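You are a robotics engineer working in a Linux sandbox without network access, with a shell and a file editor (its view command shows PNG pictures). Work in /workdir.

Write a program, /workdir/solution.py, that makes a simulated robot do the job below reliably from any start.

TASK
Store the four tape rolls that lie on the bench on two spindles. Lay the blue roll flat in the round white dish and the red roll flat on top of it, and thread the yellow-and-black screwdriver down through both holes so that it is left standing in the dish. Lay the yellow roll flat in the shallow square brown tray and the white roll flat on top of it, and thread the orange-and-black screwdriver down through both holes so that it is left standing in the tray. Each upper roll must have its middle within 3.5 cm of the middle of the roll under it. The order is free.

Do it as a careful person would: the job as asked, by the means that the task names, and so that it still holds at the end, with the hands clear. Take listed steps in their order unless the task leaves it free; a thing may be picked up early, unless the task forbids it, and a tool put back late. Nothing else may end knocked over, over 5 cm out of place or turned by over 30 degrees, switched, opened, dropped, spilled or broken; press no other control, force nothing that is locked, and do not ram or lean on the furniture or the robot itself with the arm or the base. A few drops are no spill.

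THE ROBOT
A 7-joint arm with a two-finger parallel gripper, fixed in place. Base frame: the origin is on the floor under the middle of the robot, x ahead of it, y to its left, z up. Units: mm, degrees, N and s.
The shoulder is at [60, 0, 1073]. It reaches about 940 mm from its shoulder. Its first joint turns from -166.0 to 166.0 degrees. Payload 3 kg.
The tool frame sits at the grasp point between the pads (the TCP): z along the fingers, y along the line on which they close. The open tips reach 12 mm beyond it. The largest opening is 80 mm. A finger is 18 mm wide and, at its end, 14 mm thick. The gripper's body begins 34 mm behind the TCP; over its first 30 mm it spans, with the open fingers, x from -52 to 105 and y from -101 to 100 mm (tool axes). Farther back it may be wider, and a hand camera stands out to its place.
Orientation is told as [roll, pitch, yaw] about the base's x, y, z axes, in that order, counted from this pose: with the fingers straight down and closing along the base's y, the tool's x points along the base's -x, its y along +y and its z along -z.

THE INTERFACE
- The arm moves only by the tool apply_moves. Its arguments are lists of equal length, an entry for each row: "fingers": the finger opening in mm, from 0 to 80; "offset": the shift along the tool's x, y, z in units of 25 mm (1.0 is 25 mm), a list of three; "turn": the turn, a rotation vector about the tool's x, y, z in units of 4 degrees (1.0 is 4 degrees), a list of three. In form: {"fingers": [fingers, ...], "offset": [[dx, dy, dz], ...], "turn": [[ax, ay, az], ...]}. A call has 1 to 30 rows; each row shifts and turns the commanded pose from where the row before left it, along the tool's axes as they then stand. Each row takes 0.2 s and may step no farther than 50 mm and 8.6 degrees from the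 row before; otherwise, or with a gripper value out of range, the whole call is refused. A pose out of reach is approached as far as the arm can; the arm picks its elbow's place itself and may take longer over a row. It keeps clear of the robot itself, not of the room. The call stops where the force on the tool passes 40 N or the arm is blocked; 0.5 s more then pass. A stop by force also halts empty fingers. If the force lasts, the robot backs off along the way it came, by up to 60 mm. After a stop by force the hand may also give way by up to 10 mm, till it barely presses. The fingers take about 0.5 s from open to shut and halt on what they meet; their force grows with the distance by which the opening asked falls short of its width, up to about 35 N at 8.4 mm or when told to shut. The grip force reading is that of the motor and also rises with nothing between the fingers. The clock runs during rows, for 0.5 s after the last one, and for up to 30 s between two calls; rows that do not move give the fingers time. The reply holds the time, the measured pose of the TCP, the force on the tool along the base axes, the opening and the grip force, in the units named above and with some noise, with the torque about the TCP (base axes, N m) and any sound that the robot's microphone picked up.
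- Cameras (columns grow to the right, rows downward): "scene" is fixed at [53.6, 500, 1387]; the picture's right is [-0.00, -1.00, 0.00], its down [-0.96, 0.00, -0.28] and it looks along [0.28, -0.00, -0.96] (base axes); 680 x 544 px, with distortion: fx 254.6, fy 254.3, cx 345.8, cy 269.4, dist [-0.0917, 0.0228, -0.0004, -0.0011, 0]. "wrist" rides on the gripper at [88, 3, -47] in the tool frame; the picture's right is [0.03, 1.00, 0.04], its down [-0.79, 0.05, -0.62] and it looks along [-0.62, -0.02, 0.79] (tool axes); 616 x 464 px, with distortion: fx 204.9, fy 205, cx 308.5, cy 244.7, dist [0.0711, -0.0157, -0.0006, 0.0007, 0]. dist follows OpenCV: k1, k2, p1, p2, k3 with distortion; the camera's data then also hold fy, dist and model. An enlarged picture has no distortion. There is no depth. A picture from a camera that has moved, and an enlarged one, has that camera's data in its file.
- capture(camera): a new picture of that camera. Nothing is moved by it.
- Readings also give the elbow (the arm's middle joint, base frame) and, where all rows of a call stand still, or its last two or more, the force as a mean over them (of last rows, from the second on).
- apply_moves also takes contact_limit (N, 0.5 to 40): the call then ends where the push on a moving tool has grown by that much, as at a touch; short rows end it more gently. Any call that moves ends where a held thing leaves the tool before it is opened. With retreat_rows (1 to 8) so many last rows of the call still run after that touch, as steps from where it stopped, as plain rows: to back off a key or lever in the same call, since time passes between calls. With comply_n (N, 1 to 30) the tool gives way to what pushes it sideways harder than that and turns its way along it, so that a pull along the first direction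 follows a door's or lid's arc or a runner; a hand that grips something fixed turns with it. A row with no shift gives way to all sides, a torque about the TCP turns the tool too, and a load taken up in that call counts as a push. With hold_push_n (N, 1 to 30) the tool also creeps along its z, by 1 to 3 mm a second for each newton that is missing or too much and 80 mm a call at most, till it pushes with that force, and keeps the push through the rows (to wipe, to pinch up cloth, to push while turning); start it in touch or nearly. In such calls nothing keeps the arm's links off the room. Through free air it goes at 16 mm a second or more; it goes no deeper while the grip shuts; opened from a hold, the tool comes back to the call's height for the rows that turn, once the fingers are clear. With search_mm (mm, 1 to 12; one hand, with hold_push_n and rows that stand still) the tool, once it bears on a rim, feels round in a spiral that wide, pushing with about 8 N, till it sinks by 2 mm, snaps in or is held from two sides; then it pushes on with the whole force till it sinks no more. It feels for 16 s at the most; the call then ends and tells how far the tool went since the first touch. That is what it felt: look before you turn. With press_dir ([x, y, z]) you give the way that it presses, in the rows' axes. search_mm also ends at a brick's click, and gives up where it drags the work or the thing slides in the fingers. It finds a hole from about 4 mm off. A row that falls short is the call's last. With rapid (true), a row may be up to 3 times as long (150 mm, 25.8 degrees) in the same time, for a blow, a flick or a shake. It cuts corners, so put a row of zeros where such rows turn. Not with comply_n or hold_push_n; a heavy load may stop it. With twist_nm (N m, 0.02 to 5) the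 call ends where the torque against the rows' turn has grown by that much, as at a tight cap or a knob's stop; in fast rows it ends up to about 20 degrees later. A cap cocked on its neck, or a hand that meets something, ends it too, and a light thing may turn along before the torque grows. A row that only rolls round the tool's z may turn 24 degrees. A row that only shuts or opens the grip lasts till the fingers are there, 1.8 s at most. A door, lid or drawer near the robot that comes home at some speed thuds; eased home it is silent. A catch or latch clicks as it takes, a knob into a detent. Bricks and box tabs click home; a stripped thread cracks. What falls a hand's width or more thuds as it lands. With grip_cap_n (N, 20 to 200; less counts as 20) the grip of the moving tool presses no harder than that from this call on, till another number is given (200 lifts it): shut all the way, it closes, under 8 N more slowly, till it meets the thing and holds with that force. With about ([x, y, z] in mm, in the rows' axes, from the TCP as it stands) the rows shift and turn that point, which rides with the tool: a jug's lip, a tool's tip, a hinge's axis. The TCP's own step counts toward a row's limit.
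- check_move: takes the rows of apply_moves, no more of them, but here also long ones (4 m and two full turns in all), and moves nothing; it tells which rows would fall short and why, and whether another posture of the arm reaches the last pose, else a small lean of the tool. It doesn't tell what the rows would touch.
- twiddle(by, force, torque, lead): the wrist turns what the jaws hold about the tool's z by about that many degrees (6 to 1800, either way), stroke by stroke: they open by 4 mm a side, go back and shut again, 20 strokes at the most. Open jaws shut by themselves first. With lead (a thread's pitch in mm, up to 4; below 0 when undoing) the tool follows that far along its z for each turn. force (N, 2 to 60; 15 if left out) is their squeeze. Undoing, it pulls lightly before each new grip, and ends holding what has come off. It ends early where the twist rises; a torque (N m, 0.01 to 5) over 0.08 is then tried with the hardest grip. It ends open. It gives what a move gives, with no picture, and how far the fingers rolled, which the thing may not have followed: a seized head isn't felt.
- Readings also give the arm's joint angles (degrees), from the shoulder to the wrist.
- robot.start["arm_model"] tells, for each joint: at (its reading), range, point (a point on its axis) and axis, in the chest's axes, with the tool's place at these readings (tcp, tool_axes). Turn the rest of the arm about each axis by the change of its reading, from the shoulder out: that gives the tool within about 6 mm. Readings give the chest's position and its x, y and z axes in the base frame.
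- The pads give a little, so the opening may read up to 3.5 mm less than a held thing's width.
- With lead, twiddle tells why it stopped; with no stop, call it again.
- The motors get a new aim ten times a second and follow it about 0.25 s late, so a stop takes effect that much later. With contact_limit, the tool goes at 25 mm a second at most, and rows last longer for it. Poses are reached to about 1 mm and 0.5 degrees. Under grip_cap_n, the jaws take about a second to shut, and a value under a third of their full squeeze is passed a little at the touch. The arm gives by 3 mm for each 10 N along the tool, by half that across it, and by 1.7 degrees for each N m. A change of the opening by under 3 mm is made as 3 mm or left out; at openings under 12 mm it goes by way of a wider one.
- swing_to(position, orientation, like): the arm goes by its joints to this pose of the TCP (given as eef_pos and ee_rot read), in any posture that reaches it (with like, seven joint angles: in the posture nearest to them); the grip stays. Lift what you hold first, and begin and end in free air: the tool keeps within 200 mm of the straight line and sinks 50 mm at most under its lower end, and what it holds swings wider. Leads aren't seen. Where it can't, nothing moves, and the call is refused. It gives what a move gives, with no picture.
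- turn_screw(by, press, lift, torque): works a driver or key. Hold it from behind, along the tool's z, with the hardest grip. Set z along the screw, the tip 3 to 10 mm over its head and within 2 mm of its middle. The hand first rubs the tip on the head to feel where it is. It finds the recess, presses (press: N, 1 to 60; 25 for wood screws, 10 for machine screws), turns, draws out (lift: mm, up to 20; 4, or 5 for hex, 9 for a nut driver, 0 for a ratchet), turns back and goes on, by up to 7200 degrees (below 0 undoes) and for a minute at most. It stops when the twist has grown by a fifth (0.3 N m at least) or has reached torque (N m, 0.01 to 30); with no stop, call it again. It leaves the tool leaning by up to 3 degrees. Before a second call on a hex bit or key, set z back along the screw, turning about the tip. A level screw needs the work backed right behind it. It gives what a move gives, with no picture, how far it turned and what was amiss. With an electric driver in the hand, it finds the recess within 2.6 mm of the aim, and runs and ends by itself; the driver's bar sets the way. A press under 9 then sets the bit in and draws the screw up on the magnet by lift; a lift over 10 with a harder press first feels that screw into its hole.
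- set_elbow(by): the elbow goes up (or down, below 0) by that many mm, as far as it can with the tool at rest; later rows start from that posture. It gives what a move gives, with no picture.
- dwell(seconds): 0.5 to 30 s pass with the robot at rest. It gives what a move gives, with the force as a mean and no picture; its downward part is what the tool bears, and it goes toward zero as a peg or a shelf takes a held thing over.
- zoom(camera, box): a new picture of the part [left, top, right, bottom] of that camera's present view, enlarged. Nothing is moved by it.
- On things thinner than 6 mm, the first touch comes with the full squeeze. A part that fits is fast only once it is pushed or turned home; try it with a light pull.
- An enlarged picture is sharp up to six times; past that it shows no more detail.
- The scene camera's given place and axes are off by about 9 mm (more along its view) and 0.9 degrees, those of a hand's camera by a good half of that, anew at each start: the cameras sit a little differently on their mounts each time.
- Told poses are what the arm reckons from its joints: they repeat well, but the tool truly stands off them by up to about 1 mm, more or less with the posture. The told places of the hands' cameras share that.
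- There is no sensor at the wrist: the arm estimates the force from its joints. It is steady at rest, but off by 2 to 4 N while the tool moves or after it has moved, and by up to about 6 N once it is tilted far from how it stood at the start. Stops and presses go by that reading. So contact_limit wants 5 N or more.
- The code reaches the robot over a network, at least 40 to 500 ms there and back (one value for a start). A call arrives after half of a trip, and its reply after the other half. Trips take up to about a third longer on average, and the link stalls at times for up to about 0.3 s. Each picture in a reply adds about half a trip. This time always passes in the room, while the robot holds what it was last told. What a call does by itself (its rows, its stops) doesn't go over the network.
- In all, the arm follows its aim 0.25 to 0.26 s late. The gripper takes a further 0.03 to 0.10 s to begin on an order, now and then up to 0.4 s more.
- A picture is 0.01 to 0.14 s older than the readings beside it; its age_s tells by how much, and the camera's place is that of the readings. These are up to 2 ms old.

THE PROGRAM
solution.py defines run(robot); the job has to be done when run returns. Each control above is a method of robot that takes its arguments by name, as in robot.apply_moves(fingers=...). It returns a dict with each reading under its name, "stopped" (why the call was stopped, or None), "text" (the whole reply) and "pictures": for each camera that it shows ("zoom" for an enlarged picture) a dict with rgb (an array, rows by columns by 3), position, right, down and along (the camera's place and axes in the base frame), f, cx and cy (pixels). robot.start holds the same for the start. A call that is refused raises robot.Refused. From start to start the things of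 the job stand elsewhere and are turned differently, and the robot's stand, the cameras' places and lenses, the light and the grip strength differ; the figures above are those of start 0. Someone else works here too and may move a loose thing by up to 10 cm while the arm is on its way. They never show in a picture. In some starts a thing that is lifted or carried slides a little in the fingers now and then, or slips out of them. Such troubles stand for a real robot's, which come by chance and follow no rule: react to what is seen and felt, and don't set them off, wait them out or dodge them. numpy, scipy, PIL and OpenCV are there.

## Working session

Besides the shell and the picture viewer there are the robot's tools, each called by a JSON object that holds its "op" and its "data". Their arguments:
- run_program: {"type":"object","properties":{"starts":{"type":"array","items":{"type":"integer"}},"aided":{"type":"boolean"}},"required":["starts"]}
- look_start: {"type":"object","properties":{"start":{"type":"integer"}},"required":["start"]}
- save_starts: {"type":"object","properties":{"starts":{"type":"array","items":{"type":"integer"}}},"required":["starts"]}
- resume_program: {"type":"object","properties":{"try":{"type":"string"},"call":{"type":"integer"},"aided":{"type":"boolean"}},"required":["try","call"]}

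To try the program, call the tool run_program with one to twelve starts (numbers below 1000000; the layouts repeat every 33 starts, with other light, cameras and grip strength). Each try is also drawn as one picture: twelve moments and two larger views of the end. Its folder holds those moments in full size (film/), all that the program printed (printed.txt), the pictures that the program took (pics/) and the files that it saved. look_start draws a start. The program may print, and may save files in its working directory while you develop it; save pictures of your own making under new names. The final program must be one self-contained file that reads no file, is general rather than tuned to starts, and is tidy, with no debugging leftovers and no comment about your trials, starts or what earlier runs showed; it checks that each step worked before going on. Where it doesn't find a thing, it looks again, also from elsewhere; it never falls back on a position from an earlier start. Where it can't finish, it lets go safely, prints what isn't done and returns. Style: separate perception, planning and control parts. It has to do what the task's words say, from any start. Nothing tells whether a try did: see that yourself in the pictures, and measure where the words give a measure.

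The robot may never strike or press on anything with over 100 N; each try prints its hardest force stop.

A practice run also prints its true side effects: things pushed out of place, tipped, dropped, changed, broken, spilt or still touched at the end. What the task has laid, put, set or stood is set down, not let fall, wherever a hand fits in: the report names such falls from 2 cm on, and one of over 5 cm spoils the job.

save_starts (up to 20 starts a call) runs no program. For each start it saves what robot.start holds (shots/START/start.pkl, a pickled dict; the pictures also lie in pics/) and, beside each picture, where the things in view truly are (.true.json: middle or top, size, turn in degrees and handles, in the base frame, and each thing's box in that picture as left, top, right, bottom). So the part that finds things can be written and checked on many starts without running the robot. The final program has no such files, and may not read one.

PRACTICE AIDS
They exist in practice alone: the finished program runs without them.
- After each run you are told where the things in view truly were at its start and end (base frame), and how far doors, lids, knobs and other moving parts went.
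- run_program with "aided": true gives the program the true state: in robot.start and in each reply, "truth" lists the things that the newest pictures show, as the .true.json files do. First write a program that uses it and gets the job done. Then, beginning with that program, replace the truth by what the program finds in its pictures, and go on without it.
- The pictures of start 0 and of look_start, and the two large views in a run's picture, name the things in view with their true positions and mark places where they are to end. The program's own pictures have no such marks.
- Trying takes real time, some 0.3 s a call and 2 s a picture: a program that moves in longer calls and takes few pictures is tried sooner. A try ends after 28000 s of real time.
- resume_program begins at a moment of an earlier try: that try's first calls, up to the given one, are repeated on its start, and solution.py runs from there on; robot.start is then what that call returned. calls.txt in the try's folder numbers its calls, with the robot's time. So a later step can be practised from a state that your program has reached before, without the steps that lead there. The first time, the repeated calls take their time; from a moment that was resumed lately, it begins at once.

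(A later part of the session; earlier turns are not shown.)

```bash
cd /workdir && ls src dev && wc -l src/*.py && cat src/a_head.py src/b1_view.py
```

```text
dev:
S.py
aided_job.py
build.sh
carton.py
collect1.py
data.py
e1.py
e2.py
e3.py
e4.py
e_common.py
flaps.py
lg.py
lib0.py
ov.py
ov.txt
pics.py
sheet.py
spy.py
t1.py
t_cal.py
t_far.py
t_fit.py
t_ik.py
t_plan.py
t_search.py
t_st2.py
t_stereo.py
truth.py

src:
a_head.py
b1_view.py
b2_shapes.py
b3_search.py
b4_scene.py
c_kin.py
d_plan.py
e_ctrl.py
  147 src/a_head.py
  118 src/b1_view.py
  168 src/b2_shapes.py
   86 src/b3_search.py
  171 src/b4_scene.py
   72 src/c_kin.py
  319 src/d_plan.py
   76 src/e_ctrl.py
 1157 total
"""Stack four tape rolls in pairs and stand a screwdriver through each pair.

Parts, in order: the things and their geometry, perception, planning, control, the job.
Lengths are in mm and angles in degrees; positions are in the robot's base frame.
"""
from collections import Counter, namedtuple
from copy import copy
from itertools import product

import cv2
import numpy as np
from scipy.optimize import least_squares
from scipy.spatial import cKDTree
from scipy.spatial.transform import Rotation
from scipy.stats import gmean

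# ======================================================================================
# The things and their geometry
# ======================================================================================

Spindle = namedtuple("Spindle", "holder lower upper driver")
DISH, TRAY = "white dish", "brown tray"
SPINDLES = (Spindle(DISH, "blue roll", "red roll", "yellow screwdriver"),
            Spindle(TRAY, "yellow roll", "white roll", "orange screwdriver"))
ROLLS = tuple(name for s in SPINDLES for name in (s.lower, s.upper))
DRIVERS = tuple(s.driver for s in SPINDLES)
THINGS = ROLLS + (DISH, TRAY) + DRIVERS
SPINDLE_OF = {name: s for s in SPINDLES for name in s}
BELOW = {name: under for s in SPINDLES for under, name in zip(s, s[1:])}

ROLL_RADIUS, ROLL_HEIGHT, BORE_RADIUS, WALL_MIDDLE = 52.0, 48.0, 36.5, 43.5
CORE_RADIUS = 38.2                              # of the card core's upper edge
DISH_RADIUS, DISH_HEIGHT = 54.5, 24.0
TRAY_HALF, TRAY_HEIGHT, TRAY_WALL = np.array([79.7, 69.7]), 30.0, 2.6
SEAT_HEIGHT = {DISH: DISH_HEIGHT, TRAY: 3.5, **dict.fromkeys(ROLLS, ROLL_HEIGHT)}   # of a roll laid on it
FLOOR_HEIGHT = {DISH: 8.0, TRAY: 3.5}           # where the screwdriver's tip comes to stand
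DRIVER_LENGTH = dict(zip(DRIVERS, (214.0, 204.0)))
HANDLE_LENGTH = dict(zip(DRIVERS, (107.0, 99.0)))
HANDLE_RADIUS, COLLAR_RADIUS, SHAFT_RADIUS = 16.0, 13.5, 3.0
HANDLE_PROFILE = ((0.0, 6.0), (0.04, 12.5), (0.13, 16.5), (0.5, 16.5), (0.77, 12.0), (0.92, 13.5), (1.0, 10.0))
BLACK_BAND = (0.16, 0.763)                      # like the profile, in shares of the handle's length

UP = np.array([0.0, 0.0, 1.0])
FINGERS_DOWN = np.diag([-1.0, 1.0, -1.0])


class Setback(Exception):
    """A step has not gone as planned; the job looks again and goes on from what it finds."""


class OutOfReach(Setback):
    """The planner has found no pose or path for a step."""


class Frame:
    """A rigid placement.

    Rolls, dish and tray have their origin in the middle of the underside and z up;
    a screwdriver has it at the butt, with x towards the tip.
    """

    def __init__(self, origin, axes=None):
        self.origin = np.array(origin, float)
        self.axes = np.eye(3) if axes is None else np.array(axes, float)

    def __matmul__(self, other):
        return Frame(self.place(other.origin), self.axes @ other.axes)

    def place(self, points):
        return np.asarray(points, float) @ self.axes.T + self.origin

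    def local(self, points):
        return (np.asarray(points, float) - self.origin) @ self.axes

    def inverse(self):
        return Frame(-self.origin @ self.axes, self.axes.T)

    def tilt(self):
        return float(np.degrees(np.arccos(np.clip(self.axes[2, 2], -1, 1))))


def turn(vector):
    """Rotation matrix of a rotation vector."""
    return Rotation.from_rotvec(vector, degrees=True).as_matrix()


def lying(name, place, yaw=0.0):
    """The frame of a thing that lies on a level surface at `place`."""
    frame = Frame(place, turn(yaw * UP))
    return frame @ Frame(HANDLE_RADIUS * UP, turn([0, 2.1, 0])) if name in DRIVERS else frame


def heading(angle):
    """Level unit vector(s) at that angle from the x axis."""
    angle = np.radians(angle)
    return np.stack([np.cos(angle), np.sin(angle), np.zeros_like(angle)], -1)


def bearing(vector):
    return float(np.degrees(np.arctan2(vector[1], vector[0])))


def wrap(angle, middle=0.0):
    """The same angle within half a turn of `middle`."""
    return (angle - middle + 180.0) % 360.0 - 180.0 + middle


def unit(vector):
    return vector / np.maximum(np.linalg.norm(vector, axis=-1, keepdims=True), 1e-9)


def hinge(value):
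    return np.maximum(value, 0.0)


def level_distance(a, b):
    return float(np.hypot(a[0] - b[0], a[1] - b[1]))


def make_pose(position, yaw, pitch=0.0, roll=0.0):
    """A tool pose [x, y, z, yaw, roll, pitch].

    With all angles zero the fingers point down and the camera looks along +x. Pitch swings
    the fingers back about the line on which they close, roll swings them to the left.
    """
    return np.array([*position, yaw, roll, pitch], float)


def pose_axes(poses):
    poses = np.asarray(poses)
    turns = Rotation.from_euler("ZXY", poses[..., 3:].reshape(-1, 3), degrees=True)
    return turns.as_matrix().reshape(poses.shape[:-1] + (3, 3)) @ FINGERS_DOWN


def pose_frame(pose):
    return Frame(pose[:3], pose_axes(pose))


def frame_pose(frame, near_yaw):
    yaw, roll, pitch = Rotation.from_matrix(frame.axes @ FINGERS_DOWN).as_euler("ZXY", degrees=True)
    return make_pose(frame.origin, wrap(yaw, near_yaw), pitch, roll)


def shifted(pose, offset):
    return np.concatenate([pose[:3] + offset, pose[3:]])


# ======================================================================================
# Perception
# ======================================================================================

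# A picture of the hand camera, and the corners of each convex body that the hand held before it.
Shot = namedtuple("Shot", "picture screens")


class View:
    """A shot made ready for measuring; `mount` corrects the told place of its camera."""

    def __init__(self, shot, mount):
        picture = shot.picture
        axes = np.column_stack([picture["right"], picture["down"], picture["along"]])
        self.told = Frame(picture["position"], Rotation.from_matrix(axes).as_matrix())
        self.camera = self.told @ mount
        self.focus = np.array([picture["f"], picture.get("fy", picture["f"])])
        self.centre = np.array([picture["cx"], picture["cy"]]) - 0.5
        self.distortion = np.array(picture.get("dist", np.zeros(5)), float)
        self.rgb = cv2.GaussianBlur(np.asarray(picture["rgb"], np.float32), (0, 0), 0.6)
        self.clear = np.pad(np.ones(np.subtract(self.rgb.shape[:2], 4), np.float32), 2)
        self.lowest = -np.inf
        self._hide(shot.screens)

    def _hide(self, screens):
        for corners in screens:
            pixels = np.clip(self.project(corners), -9999, 9999).astype(np.int32)
            cv2.fillConvexPoly(self.clear, cv2.convexHull(pixels), 0.0)

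    def without(self, screens=(), lowest=-np.inf):
        """The same view, less what further screens hide and what lies under a height."""
        view = copy(self)
        view.clear, view.lowest = self.clear.copy(), lowest
        view._hide(screens)
        return view

    def project(self, points):
        x, y, depth = np.moveaxis(self.camera.local(points), -1, 0)
        x, y = x / np.maximum(depth, 1.0), y / np.maximum(depth, 1.0)
        k1, k2, p1, p2, k3 = self.distortion
        square = np.minimum(x * x + y * y, 4.0)
        factor = 1 + square * (k1 + square * (k2 + square * k3)) + np.clip(2 * (p1 * y + p2 * x), -0.1, 0.1)
        return np.stack([x * factor + p2 * square, y * factor + p1 * square], -1) * self.focus + self.centre

    def colours(self, points):
        """The colours in the direction of points [..., 3], and which of them are in clear view."""
        shape = points.shape[:-1]
        pixels = np.clip(self.project(points), -9, 9999).reshape(len(points), -1, 2).astype(np.float32)
        rgb = cv2.remap(self.rgb, pixels, None, cv2.INTER_LINEAR, borderMode=cv2.BORDER_REPLICATE)
        clear = cv2.remap(self.clear, pixels, None, cv2.INTER_LINEAR) > 0.99
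        return rgb.reshape(*shape, 3), clear.reshape(shape) & (points[..., 2] > self.lowest)


def level_grid(frame, x_range, y_range, step):
    """Points [rows, columns, 3] in the frame's xy plane; x runs along the columns."""
    x, y = np.meshgrid(np.arange(*x_range, step), np.arange(*y_range, step))
    return frame.place(np.dstack([x, y, np.zeros_like(x)]))


# ---- depth from a moving camera ----

def fine_detail(view, grid):
    """The view's detail on a grid, free of exposure and soft shadows; a fourth channel tells what is in view."""
    rgb, clear = view.colours(grid)
    fine, coarse = (cv2.GaussianBlur(np.log(rgb + 18.0), (0, 0), sigma) for sigma in (0.7, 2.0))
    return np.dstack([fine - coarse, cv2.erode(clear.astype(np.float32), np.ones((7, 7)))])


def local_energy(detail):
    return cv2.GaussianBlur(cv2.transform(detail * detail, np.float32([[1, 1, 1, 0]])), (0, 0), 2.0)


def stereo_points(views):
    """Points on edges and texture, from views that differ from the first by a level shift."""
    camera, depth, step = views[0].camera, 400.0, 2.0
    plane = Frame(camera.origin - depth * UP, turn(bearing(camera.axes[:, 2]) * UP))
    grid = level_grid(plane, (-80, 900), (-660, 660), step)
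    reference, *others = (fine_detail(view, grid) for view in views)
    energy = local_energy(reference)
    baselines = [((view.camera.origin - camera.origin) @ plane.axes)[:2] / step for view in views[1:]]
    pace = 0.6 / np.linalg.norm(baselines[0])
    scales = np.arange(0.6, 2.7, pace)                      # the plane's depth over a point's
    costs = np.zeros((len(scales), *energy.shape), np.float32)
    for (cost, scale), (other, baseline) in product(zip(costs, scales), zip(others, baselines)):
        moved = cv2.warpAffine(other, np.column_stack([np.eye(2), (scale - 1) * baseline]), energy.shape[::-1])
        mismatch = local_energy(moved - reference) / (energy + local_energy(moved) + 1e-6)
        cost += np.where(moved[..., 3] > 0.99, mismatch, 0.4) / len(others)
    best = costs[1:-1].argmin(0).astype(np.int16) + 1
    before, least, after = (np.take_along_axis(costs, best[None] + k, 0)[0] for k in (-1, 0, 1))
    costs[np.abs(np.arange(len(costs), dtype=np.int16)[:, None, None] - best) <= 5] = np.inf
    sure = ((reference[..., 3] > 0.99) & (least < np.minimum(before, after)) & (least < 0.3)
            & (costs.min(0) > 1.3 * least + 0.05))
    sure = cv2.filterSpeckles(np.where(sure, best, -9).astype(np.int16), -9, 40, 1)[0] > 0
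    scale = scales[best[sure]] + pace * (before - after)[sure] / (before + after - 2 * least)[sure] / 2
    return camera.origin + (grid[sure] - camera.origin) / scale[:, None]


def commonest_height(points):
    heights = np.sort(points[:, 2])
    ends = np.searchsorted(heights, heights + 12.0)
    first = np.argmax(ends - np.arange(len(heights)))
    return float(np.median(heights[first:ends[first]]))


def thinned(points, cell, least):
    """The middles of the cells that hold at least that many points."""
    cells, counts = np.unique(np.floor(points / cell), axis=0, return_counts=True)
    return (cells[counts >= least] + 0.5) * cell


def obstacle_points(points):
    """The points thinned out, less stray ones, and with the gaps between neighbours bridged."""
    points = thinned(points, 10.0, 6)
    points = points[cKDTree(points).query_ball_point(points, 45.0, return_length=True) >= 7]
    pairs = cKDTree(points).query_pairs(140.0, output_type="ndarray")
    return np.vstack([points, thinned(points[pairs].mean(1), 10.0, 4)])
```

```bash
cd /workdir && cat src/b2_shapes.py src/b3_search.py
```

```text
# ---- what the things look like ----

PAINTS = {  # hue, its tolerance, range of saturation, range of brightness against the surroundings
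    "blue": (222, 25, (0.35, 1.0), (0.0, 9.0)),
    "red": (-1, 13, (0.50, 1.0), (0.0, 9.0)),
    "yellow": (52, 14, (0.36, 1.0), (0.5, 9.0)),
    "orange": (18, 11, (0.45, 1.0), (0.5, 9.0)),
    "brown": (29, 11, (0.45, 1.0), (0.0, 9.0)),
    "card": (25, 25, (0.35, 1.0), (0.0, 1.0)),
    "white": (0, 180, (0.0, 0.33), (1.0, 9.0)),
    "black": (0, 180, (0.0, 0.40), (0.0, 0.6)),
}

# Points on a thing's edges, the directions across and along them, the number of the edge that each
# belongs to, its patches (pairs of a paint and some points that have it), and whether it is dark,
# so that the picture grows lighter across each edge.
Looks = namedtuple("Looks", "edges across along numbers patches dark")


def paint_match(paint, rgb, surroundings):
    """From 0 to 1: how well each colour passes for that paint."""
    hsv = cv2.cvtColor(rgb.reshape(1, -1, 3), cv2.COLOR_RGB2HSV).reshape(rgb.shape)
    hue, tolerance, saturations, brightnesses = PAINTS[paint]
    brightness = hsv[..., 2] / (surroundings + 1.0)
    misses = (hinge(np.abs(wrap(hsv[..., 0] - hue)) - tolerance) / 8,
              np.abs(hsv[..., 1] - np.clip(hsv[..., 1], *saturations)) / 0.14,
              np.abs(brightness - np.clip(brightness, *brightnesses)) / 0.25)
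    return hinge(1 - sum(misses))


def circle(radius, height, count=60):
    angles = np.arange(count) * 360.0 / count
    return radius * heading(angles) + height * UP, heading(angles), heading(angles + 90)


def straight(points, across, along):
    return points, np.broadcast_to(across, points.shape), np.broadcast_to(along, points.shape)


def joined(edges):
    return [np.vstack(parts) for parts in zip(*edges)]


def roll_looks(paint, eye):
    rim = circle(ROLL_RADIUS, ROLL_HEIGHT)
    core = circle(BORE_RADIUS, ROLL_HEIGHT - 14, 30)[0]
    return ([circle(CORE_RADIUS, ROLL_HEIGHT), [part[rim[1] @ eye < ROLL_RADIUS] for part in rim]],
            [(paint, circle((ROLL_RADIUS + CORE_RADIUS) / 2, ROLL_HEIGHT, 30)[0]),
             ("card", core[np.argsort(core @ eye)[:10]])])


def dish_looks(paint):
    return ([circle(DISH_RADIUS, DISH_HEIGHT, 90)],
            [(paint, np.vstack([circle(radius, DISH_HEIGHT, 10)[0] for radius in (14, 30, 47)]))])


def tray_looks(paint, eye):
    edges = []
    for across, along in zip(*circle(1, 0, 4)[1:]):
        foot = (across + np.linspace(-0.93, 0.93, 20)[:, None] * along) * [*TRAY_HALF, 0]
        rim = foot + TRAY_HEIGHT * UP
        if (eye - foot[0]) @ across > 0:
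            edges.append(joined([straight(foot, across, along), straight(rim[::3], -across, along)]))
        else:
            edges.append(straight(rim - TRAY_WALL * across, across, along))
    return edges, [(paint, level_grid(Frame(TRAY_HEIGHT * UP), (-66, 67), (-55, 56), 22).reshape(-1, 3))]


def driver_looks(paint, eye, handle, length):
    axis, front = heading(0.0), unit(eye * [0, 1, 1])
    side = np.cross(axis, front)

    def skin(shares, angles):
        shares, angles = (a.reshape(-1, 1) for a in np.meshgrid(shares, np.radians(angles)))
        radii = np.interp(shares, *zip(*HANDLE_PROFILE))
        return shares * handle * axis + radii * (np.cos(angles) * front + np.sin(angles) * side)

    shaft = np.linspace(handle + 12, length - 8, 12)[:, None] * axis
    edges = [joined([straight(shaft + 2.5 * sign * side, sign * side, axis) for sign in (-1, 1)])]
    for sign, share in zip((-1, 1), BLACK_BAND):
        edges += [straight(skin(np.linspace(0.18, 0.74, 14), 90 * sign), sign * side, axis),
                  straight(skin(share, np.linspace(-45, 45, 8)), sign * axis, side)]
    return edges, [(paint, skin(0.09, (-50, -30, 30, 50))),
                   ("black", skin(np.linspace(0.24, 0.68, 6), (-40, 0, 40))),
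                   (paint, skin((0.83, 0.9), (-40, -15, 15, 40)))]


def looks(name, eye):
    """The look of a thing from `eye`, all in the thing's own frame."""
    paint = name.split()[0]
    if name in DRIVERS:
        edges, patches = driver_looks(paint, eye, HANDLE_LENGTH[name], DRIVER_LENGTH[name])
    elif name in ROLLS:
        edges, patches = roll_looks(paint, eye)
    else:
        edges, patches = dish_looks(paint) if name == DISH else tray_looks(paint, eye)
    numbers = np.repeat(np.arange(len(edges)), [len(edge[0]) for edge in edges])
    return Looks(*joined(edges), numbers, patches, name in DRIVERS or name == TRAY)


# ---- fitting a thing to a picture ----

SLIDE, SLIDE_AND_SPIN, SHIFT, ANY_MOTION = (0, 1), (0, 1, 5), (0, 1, 2), (0, 1, 2, 3, 4, 5)

Sighting = namedtuple("Sighting", "score frame seen")


def contrast(change, only_lighter=False):
    return np.linalg.norm(hinge(change) if only_lighter else change, axis=-1)


def trace_edges(look, frame, view, reach):
    """For each edge point: how far off the picture has its edge, how clear that is, and if it is in view."""
    offsets = np.linspace(-reach, reach, 33)
    lines = look.edges[:, None] + offsets[:, None] * look.across[:, None]
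    rgb, clear = view.colours(frame.place([lines + aside * look.along[:, None] for aside in (-2.0, 0.0, 2.0)]))
    across = contrast(np.gradient(rgb.mean(0), offsets, axis=1), look.dark)
    along = contrast(rgb[2] - rgb[0]) / 4.0
    across, along = (cv2.GaussianBlur(slopes, (7, 1), 1.3) for slopes in (across, along))
    first, last = (view.project(frame.place(lines[:, end])) for end in (0, -1))
    pixel = 2 * reach / (np.linalg.norm(last - first, axis=1) + 1.0)
    sharpness = (across - 2 * along) * (np.clip(pixel, 0.8, 2.0) / (rgb[1].max((1, 2)) + 30))[:, None]
    crest = (across[:, 1:-1] >= across[:, :-2]) & (across[:, 1:-1] > across[:, 2:])
    peaks, offsets = hinge(sharpness[:, 1:-1]) * crest, offsets[1:-1]
    best = (peaks * np.exp(-(offsets / reach) ** 2)).argmax(1)
    seen = clear[1, :, 10:-10].all(1)
    return offsets[best], seen * np.clip((peaks[np.arange(len(best)), best] - 0.015) / 0.06, 0, 1), seen


def fit(name, frame, view, freedom):
    """Moves the frame, in the ways that `freedom` allows, until the thing's edges lie on the picture's."""
    eye, lever = view.camera.origin, 50.0
    for reach in (16.0 if name in DRIVERS else 9.0, 8.0, 6.0, 5.0, 3.5, 3.5):
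        look = looks(name, frame.local(eye))
        offsets, strength, _ = trace_edges(look, frame, view, reach)
        points = frame.place(look.edges)
        found = frame.place(look.edges + offsets[:, None] * look.across)
        normals = unit(np.cross(found - eye, look.along @ frame.axes.T))
        misses = ((found - points) * normals).sum(1)
        pivot = points.mean(0)
        effects = np.hstack([normals, np.cross(points - pivot, normals) / lever])[:, freedom]
        motion, weights = np.zeros(6), strength
        for spread in (reach / 2, reach / 4, reach / 6, reach / 6):
            weighted = effects.T * weights
            change = np.linalg.solve(weighted @ effects + 0.02 * np.eye(len(freedom)), weighted @ misses)
            weights = strength / (1 + ((misses - effects @ change) / spread) ** 2)
        motion[list(freedom)] = np.clip(change, -12, 12)
        spin = turn(np.degrees(motion[3:] / lever))
        frame = Frame(pivot + motion[:3] + spin @ (frame.origin - pivot), spin @ frame.axes)
    return frame


def rate(name, frame, view):
    """How well the picture bears out each edge and patch of the thing, and how much of it is in view."""
    look = looks(name, frame.local(view.camera.origin))
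    offsets, clearness, seen = trace_edges(look, frame, view, 6.0)
    borne_out = np.bincount(look.numbers, clearness / (1 + (offsets / 2.2) ** 4))
    edge_scores = (borne_out + 0.5) / (np.bincount(look.numbers, seen) + 1.5)
    around = level_grid(Frame(frame.place(look.edges.mean(0))), (-100, 101), (-100, 101), 20)
    surroundings = np.median(view.colours(around)[0].max(2))
    paint_scores = []
    for paint, points in look.patches:
        rgb, clear = view.colours(frame.place(points))
        paint_scores.append((paint_match(paint, rgb, surroundings) @ clear + 0.1) / (clear.sum() + 0.15))
    rate.last = gmean(edge_scores), paint_scores, surroundings  #DEV
    return Sighting(gmean(edge_scores) * np.prod(paint_scores) ** 0.7, frame, seen.mean())


# ---- searching a picture ----

def edge_layers(rgb, only_lighter):
    """How clear an edge each pixel has, for sixteen directions across it."""
    brightness = cv2.dilate(rgb.max(2), None)[..., None] + 30
    slope_x, slope_y = (cv2.Sobel(rgb, -1, *order) / brightness for order in ((1, 0), (0, 1)))
    slopes = np.array([contrast(slope_x * x + slope_y * y, only_lighter)
                       for x, y, _ in np.float32(heading(np.arange(16) * 22.5))])
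    return np.clip(1.5 * (slopes - 2 * np.maximum(np.roll(slopes, 4, 0), np.roll(slopes, -4, 0))), 0, 1)


def likely_places(name, view, middle, radius):
    """Where within `radius` of `middle`, and at its height, the thing may be lying flat."""
    step, margin = 2.5, 48
    look = looks(name, 1000 * UP)
    anchor = (look.edges.min(0) + look.edges.max(0)) / 2 * [1, 1, 0]
    span = (-radius - margin * step, radius + (margin + 0.5) * step)
    face = lying(name, 0 * UP).place(look.edges)[:, 2].mean() * UP
    grid = level_grid(Frame(middle + face), span, span, step)
    rgb, clear = view.colours(grid)
    edges = edge_layers(rgb, look.dark)
    if name == TRAY:        # its outline is the rim on the far sides and the foot on the near ones
        edges = np.maximum(edges, edge_layers(view.colours(grid - face)[0], look.dark))
    patches = [patch for patch in look.patches if patch[0] != "card"]
    layers = dict(enumerate(edges))
    for paint in dict(patches):
        layers[paint] = paint_match(paint, rgb, cv2.blur(rgb.max(2), (81, 81)))
    layers = {key: cv2.GaussianBlur(np.where(clear, layer, 0.2).astype(np.float32), (0, 0), 0.7)
              for key, layer in layers.items()}
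    size = len(grid) - 2 * margin

    def tally(points, keys, yaw):
        total = np.zeros((size, size), np.float32)
        for (x, y, _), key in zip(np.rint((points - anchor) @ turn(yaw * UP).T / step).astype(int) + margin, keys):
            total += layers[key][y:y + size, x:x + size]
        return total / len(points)

    best, best_yaw = np.zeros((2, size, size), np.float32)
    directions = np.array([bearing(across) for across in look.across])
    for yaw in range(0, 360 if name in DRIVERS else 180 if name == TRAY else 1, 6):
        score = tally(look.edges, np.rint((directions + yaw) / 22.5).astype(int) % 16, yaw)
        for paint, points in patches:
            score *= 0.15 + 0.85 * tally(points, [paint] * len(points), yaw)
        best_yaw[score > best] = yaw
        best = np.maximum(best, score)
    peaks = np.argwhere((best == cv2.dilate(best, np.ones((7, 7)))) & (best > 0.06))
    places = []
    for peak in sorted(map(tuple, peaks), key=lambda peak: -best[peak])[:5]:
        yaw = best_yaw[peak]
        places.append(lying(name, grid[margin:, margin:][peak] - face - turn(yaw * UP) @ anchor, yaw))
    return places


def search(name, view, middle, radius):
    """Sightings of the thing lying flat near `middle`."""
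    return [rate(name, fit(name, place, view, SLIDE_AND_SPIN), view)
            for place in likely_places(name, view, middle, radius)]


def leaning(name, tip, rim, toward):
    """The frame of a screwdriver that stands on `tip` and leans on one side of the bore round `rim`."""
    axis = rim + (BORE_RADIUS - SHAFT_RADIUS) * heading(toward) - tip
    if np.linalg.norm(axis) > DRIVER_LENGTH[name] - HANDLE_LENGTH[name]:
        axis -= (COLLAR_RADIUS - SHAFT_RADIUS) / unit(axis)[2] * heading(toward)
    axis = unit(axis)
    axes = turn(bearing(-axis) * UP) @ turn([0, np.degrees(np.arcsin(axis[2])), 0])
    return Frame(tip + DRIVER_LENGTH[name] * axis, axes)


def search_standing(name, view, floor, rim):
    """The best sighting of a screwdriver that stands in a bore."""
    view = view.without(lowest=rim[2] + 3)

    def sighting(stance):
        tip = np.append(stance[:2], 0) / max(np.hypot(*stance[:2]) / BORE_RADIUS, 1)
        return rate(name, leaning(name, floor + tip, rim, stance[2]), view)

    stances = [np.append(out * heading(toward + aside)[:2], toward) for toward in np.arange(0, 360, 15.0)
               for out, aside in ((0, 0), (14, 0), (-16, 0), (-33, 0), (-22, 55), (-22, -55))]
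    stance = max(stances, key=lambda stance: sighting(stance).score)
    for pace in (7.0, 5.0, 3.0, 2.0):
        stance = max(stance + pace * np.array(list(product((-1, 0, 1), repeat=3))),
                     key=lambda stance: sighting(stance).score)
    return rate(name, fit(name, sighting(stance).frame, view, SLIDE), view)
```

```bash
cd /workdir && cat src/b4_scene.py src/c_kin.py
```

```text
# ---- calibration ----

def calibrate(marks, bench):
    """The hand camera's true mount and the bench's height.

    Each mark is the name of a round thing, a view, and where that view puts the middle of its rim.
    """
    landmarks, rays = [], []
    for name, view, point in marks:
        near = [k for k, (other, place) in enumerate(landmarks) if other == name and level_distance(place, point) < 32]
        rays.append((near[0] if near else len(landmarks), SEAT_HEIGHT[name], view.told, unit(view.camera.local(point))))
        if not near:
            landmarks.append((name, point))

    def misses(x):
        mount, places = Frame(x[:3], turn(x[3:6])), x[7:].reshape(-1, 2)
        return np.concatenate([x[:3] / 15, x[3:6] / 1.3, [(x[6] - bench) / 40]]
                              + [np.cross(ray, (told @ mount).local([*places[k], x[6] + height]))
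                                 for k, height, told, ray in rays])

    x = np.concatenate([np.zeros(6), [bench], *(place[:2] for _, place in landmarks)])
    for loss in ("soft_l1", "cauchy"):
        x = least_squares(misses, x, loss=loss, f_scale=0.8).x
    note('calib', len(marks), x[:7].round(2), np.percentile(abs(misses(x)[7:]), [50, 90, 100]).round(2))  #DEV
    return Frame(x[:3], turn(x[3:6])), float(x[6])


# ---- what is known of the bench ----

CREDIBLE = 0.25             # the least score at which a thing counts as seen
CLUTTER_HEIGHT = 45.0       # allowed for anywhere on the bench; what is much taller is mapped


def roll_corners(frame, margin=2.0):
    return frame.place(np.vstack([circle(ROLL_RADIUS + margin, height, 24)[0]
                                  for height in (-margin, ROLL_HEIGHT + margin)]))


def middle_of(name, frame):
    """The point of a thing to look at."""
    return frame.place([HANDLE_LENGTH[name] * 0.8, 0, 0] if name in DRIVERS else SEAT_HEIGHT[name] * UP)


def displacement(name, before, after):
    """How far the part of the thing that has gone farthest lies from where it was."""
    if name in DRIVERS:
        ends = np.outer([0, HANDLE_LENGTH[name]], heading(0.0))
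        return float(np.linalg.norm(before.place(ends) - after.place(ends), axis=1).max())
    return float(np.linalg.norm(middle_of(name, before) - middle_of(name, after)))


def merit(sighting):
    return sighting.score * min(sighting.seen / 0.75, 1.0) ** 2


class Scene:
    """Where the bench, the things of the job and the tall obstacles have been seen."""

    def __init__(self, fixed_camera, bench):
        self.mount = Frame(0 * UP)
        self.bench = bench
        self.things = {}
        self.last_seen = {}                     # of things that have been picked up or lost from sight
        self.roomy_places = []                  # where the rolls lay at first
        self.fixtures = fixed_camera + 20.0 * np.array(list(product((-1, 1), repeat=3)))
        self.tall = cKDTree(self.fixtures)

    def view(self, shot):
        return View(shot, self.mount)

    def map_obstacles(self, points):
        tall = obstacle_points(points[points[:, 2] > self.bench + CLUTTER_HEIGHT + 25])
        self.tall = cKDTree(np.vstack([self.fixtures, tall]))

    def forget(self, name, hint=None):
        frame = self.things.pop(name, None)
        self.last_seen[name] = hint or frame or self.last_seen.get(name)

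    def seat(self, name):
        """Where the middle of a roll's underside belongs."""
        return middle_of(BELOW[name], self.things[BELOW[name]])

    def bore(self, name):
        """For a screwdriver: the middle of the floor inside its rolls, and of their upper rim."""
        spindle = SPINDLE_OF[name]
        floor = np.append(self.things[spindle.lower].origin[:2], self.bench + FLOOR_HEIGHT[spindle.holder])
        return floor, middle_of(spindle.upper, self.things[spindle.upper])

    def in_place(self, name):
        """Whether the thing, and all that belongs under it, is where the job wants it."""
        if name not in self.things or name not in BELOW:
            return name in self.things
        if not self.in_place(BELOW[name]):
            return False
        frame = self.things[name]
        if name in ROLLS:
            offset = frame.origin - self.seat(name)
            return (np.hypot(*offset[:2]) < (12 if BELOW[name] == DISH else 28) and abs(offset[2]) < 8
                    and frame.tilt() < 7)
        floor, rim = self.bore(name)
        tip = frame.place([DRIVER_LENGTH[name], 0, 0])
        return (level_distance(tip, floor) < BORE_RADIUS and abs(tip[2] - floor[2]) < 15
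                and np.hypot(*frame.local(rim)[1:]) < BORE_RADIUS + 5 and -frame.axes[2, 0] > np.cos(np.radians(28)))

    def lying_on(self, name):
        """The things that lie or stand on this one, from the top down."""
        if name in DRIVERS or name not in self.things:
            return []
        middle = middle_of(name, self.things[name])
        others = {other: middle_of(other, frame) for other, frame in self.things.items()}
        return sorted((other for other, place in others.items()
                       if level_distance(place, middle) < 70 and place[2] > middle[2] + 25),
                      key=lambda other: -others[other][2])

    def _level(self, name, place):
        """The height nearest to `place` at which the thing could be lying flat."""
        levels = np.zeros(1)
        if name in ROLLS:
            in_tray = TRAY in self.things and level_distance(place, self.things[TRAY].origin) < 35
            levels = np.add.outer([SEAT_HEIGHT[TRAY] * in_tray, DISH_HEIGHT], [0, ROLL_HEIGHT]).ravel()
        return self.bench + levels[np.argmin(np.abs(self.bench + levels - place[2]))]

    def _settled(self, name, frame, view):
        """The thing fitted from that frame on: lying flat, unless the picture clearly shows otherwise."""
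        free = rate(name, fit(name, frame, view, ANY_MOTION if name in BELOW else SLIDE_AND_SPIN), view)
        eye, middle = view.camera.origin, middle_of(name, free.frame)
        flat = lying(name, self._level(name, free.frame.origin) * UP, bearing(free.frame.axes[:, 0]))
        wanted = middle_of(name, flat)
        flat.origin += eye + (middle - eye) * (wanted[2] - eye[2]) / (middle[2] - eye[2]) - wanted
        flat = rate(name, fit(name, flat, view, SLIDE_AND_SPIN), view)
        return free if free.seen > 0.6 and free.score > 1.25 * flat.score + 0.05 else flat

    def _search(self, name, view, middle, radius):
        levels = (0.0, DISH_HEIGHT, ROLL_HEIGHT, DISH_HEIGHT + ROLL_HEIGHT) if name in ROLLS else (0.0,)
        rough = [sighting for level in levels
                 for sighting in search(name, view, np.append(middle[:2], self.bench + level), radius)]
        sightings = [self._settled(name, sighting.frame, view) for sighting in sorted(rough, key=merit)[-3:]]
        if name in DRIVERS and self.in_place(BELOW[name]) and level_distance(middle, self.bore(name)[1]) < radius:
            sightings.append(search_standing(name, view, *self.bore(name)))
        return max(sightings, key=merit, default=None)

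    def update(self, name, view, middle=None, radius=130.0):
        """Looks for the thing where it was, then round `middle`; returns whether it has been seen."""
        before = self.things.get(name)
        view = view.without([roll_corners(self.things[other]) for other in self.lying_on(name) if other in ROLLS])
        if middle is None:
            middle = middle_of(name, before or self.last_seen[name])
        best = self._search(name, view, middle, radius)
        if best and merit(best) < CREDIBLE:
            best = None
        if before:
            again = rate(name, fit(name, before, view, SLIDE_AND_SPIN), view)
            note(' again', name, round(again.score, 2), round(again.seen, 2), round(displacement(name, before, again.frame), 1), 'best', best and (round(best.score, 2), round(best.seen, 2)))  #DEV
            if (again.seen > 0.2 and again.score > CREDIBLE and displacement(name, before, again.frame) < 5
                    and not (best and merit(best) > 0.8 * again.score)):
                best = again
        if best:
            self._put(name, best.frame)
        note_seen(name, best)  #DEV
        return bool(best)

    def _put(self, name, frame):
        """A roll that has been moved and still lies as high has taken along what bears it."""
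        before = self.things.get(name)
        if name in ROLLS and self.in_place(name) and BELOW[name] != TRAY:
            shift = frame.origin - before.origin
            if np.hypot(*shift[:2]) > 22 and abs(shift[2]) < 5 and frame.tilt() < 7:
                self._put(BELOW[name], Frame(shift * [1, 1, 0]) @ self.things[BELOW[name]])
        self.things[name] = frame


# ======================================================================================
# Planning
# ======================================================================================

class Kinematics:
    """The arm's model, evaluated for many postures at once."""

    def __init__(self, start):
        model = start["arm_model"]
        chest = Frame(start["chest position"], np.array(start["chest axes"]).T)
        self.home = np.array(model["at"])
        self.limits = np.array(model["range"])
        self.points = chest.place(model["point"])
        self.axes = unit(np.array(model["axis"]) @ chest.axes.T)
        self.tool = chest @ Frame(model["tcp"], np.array(model["tool_axes"]).T)
        self.shoulder, elbow, wrist = self.points[[0, 3, 5]]
        bend = np.degrees(np.arccos(unit(elbow - self.shoulder) @ unit(wrist - elbow)))
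        self.limits[3, 0] = self.home[3] - bend + 2.0      # the elbow never goes past straight

    def azimuth(self, point):
        return bearing(np.asarray(point[:3]) - self.shoulder)

    def forward(self, joints):
        """Tool positions, tool axes, joint points and joint axes of postures [n, 7]."""
        rotation = np.tile(np.eye(3), (len(joints), 1, 1))
        shift = np.zeros((len(joints), 3))
        points, axes = [], []
        for point, axis, angle in zip(self.points, self.axes, (joints - self.home).T):
            points.append(rotation @ point + shift)
            axes.append(rotation @ axis)
            rotation = rotation @ turn(angle[:, None] * axis)
            shift = points[-1] - rotation @ point
        return (rotation @ self.tool.origin + shift, rotation @ self.tool.axes,
                np.stack(points, 1), np.stack(axes, 1))

    def follow(self, joints, poses):
        """Postures reached from `joints` by the least motion, and by how much each falls short."""
        lever = 200.0
        wanted = pose_axes(poses)
        for rounds_left in (3, 2, 1, 0):
            position, axes, joint_points, joint_axes = self.forward(joints)
            twist = Rotation.from_matrix(wanted @ axes.transpose(0, 2, 1)).as_rotvec()
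            error = np.hstack([poses[:, :3] - position, lever * twist])
            if not rounds_left:
                break
            jacobian = np.concatenate([np.cross(joint_axes, position[:, None] - joint_points),
                                       lever * joint_axes], 2)
            normal = jacobian.transpose(0, 2, 1) @ jacobian + 60.0 * np.eye(6)
            step = np.degrees(jacobian @ np.linalg.solve(normal, error[..., None]))[..., 0]
            step /= np.maximum(np.abs(step).max(1, keepdims=True) / 15.0, 1.0)
            joints = np.clip(joints + step, *self.limits.T)
        return joints, np.linalg.norm(error, axis=1)

    def room(self, joints):
        """How far each posture is from the nearest end of a joint's range, the straight elbow aside."""
        room = np.abs(joints[..., None] - self.limits)
        room[:, 3, 0] = np.inf
        return room.min((1, 2))

    def wrist_and_forearm(self, joints):
        """Spheres [n, m, 4] round the wrist and forearm, and the reach that is left in the arm."""
        _, _, points, axes = self.forward(joints)
        elbow, wrist, along, side = points[:, 3], points[:, 5], axes[:, 4], axes[:, 5]
        layout = np.array([(0, 0, 58), (0, 45, 58), (0, 85, 56), (70, 80, 54), (140, 55, 58),
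                           (210, 15, 66), (290, 0, 66)], float)
        centres = (wrist[:, None] - layout[:, :1] * along[:, None] + layout[:, 1:2] * side[:, None])
        radii = np.broadcast_to(layout[:, 2:], centres.shape[:2] + (1,))
        spare = (np.linalg.norm(elbow - self.shoulder, axis=1) + np.linalg.norm(wrist - elbow, axis=1)
                 - np.linalg.norm(wrist - self.shoulder, axis=1))
        return np.concatenate([centres, radii], 2), spare
```

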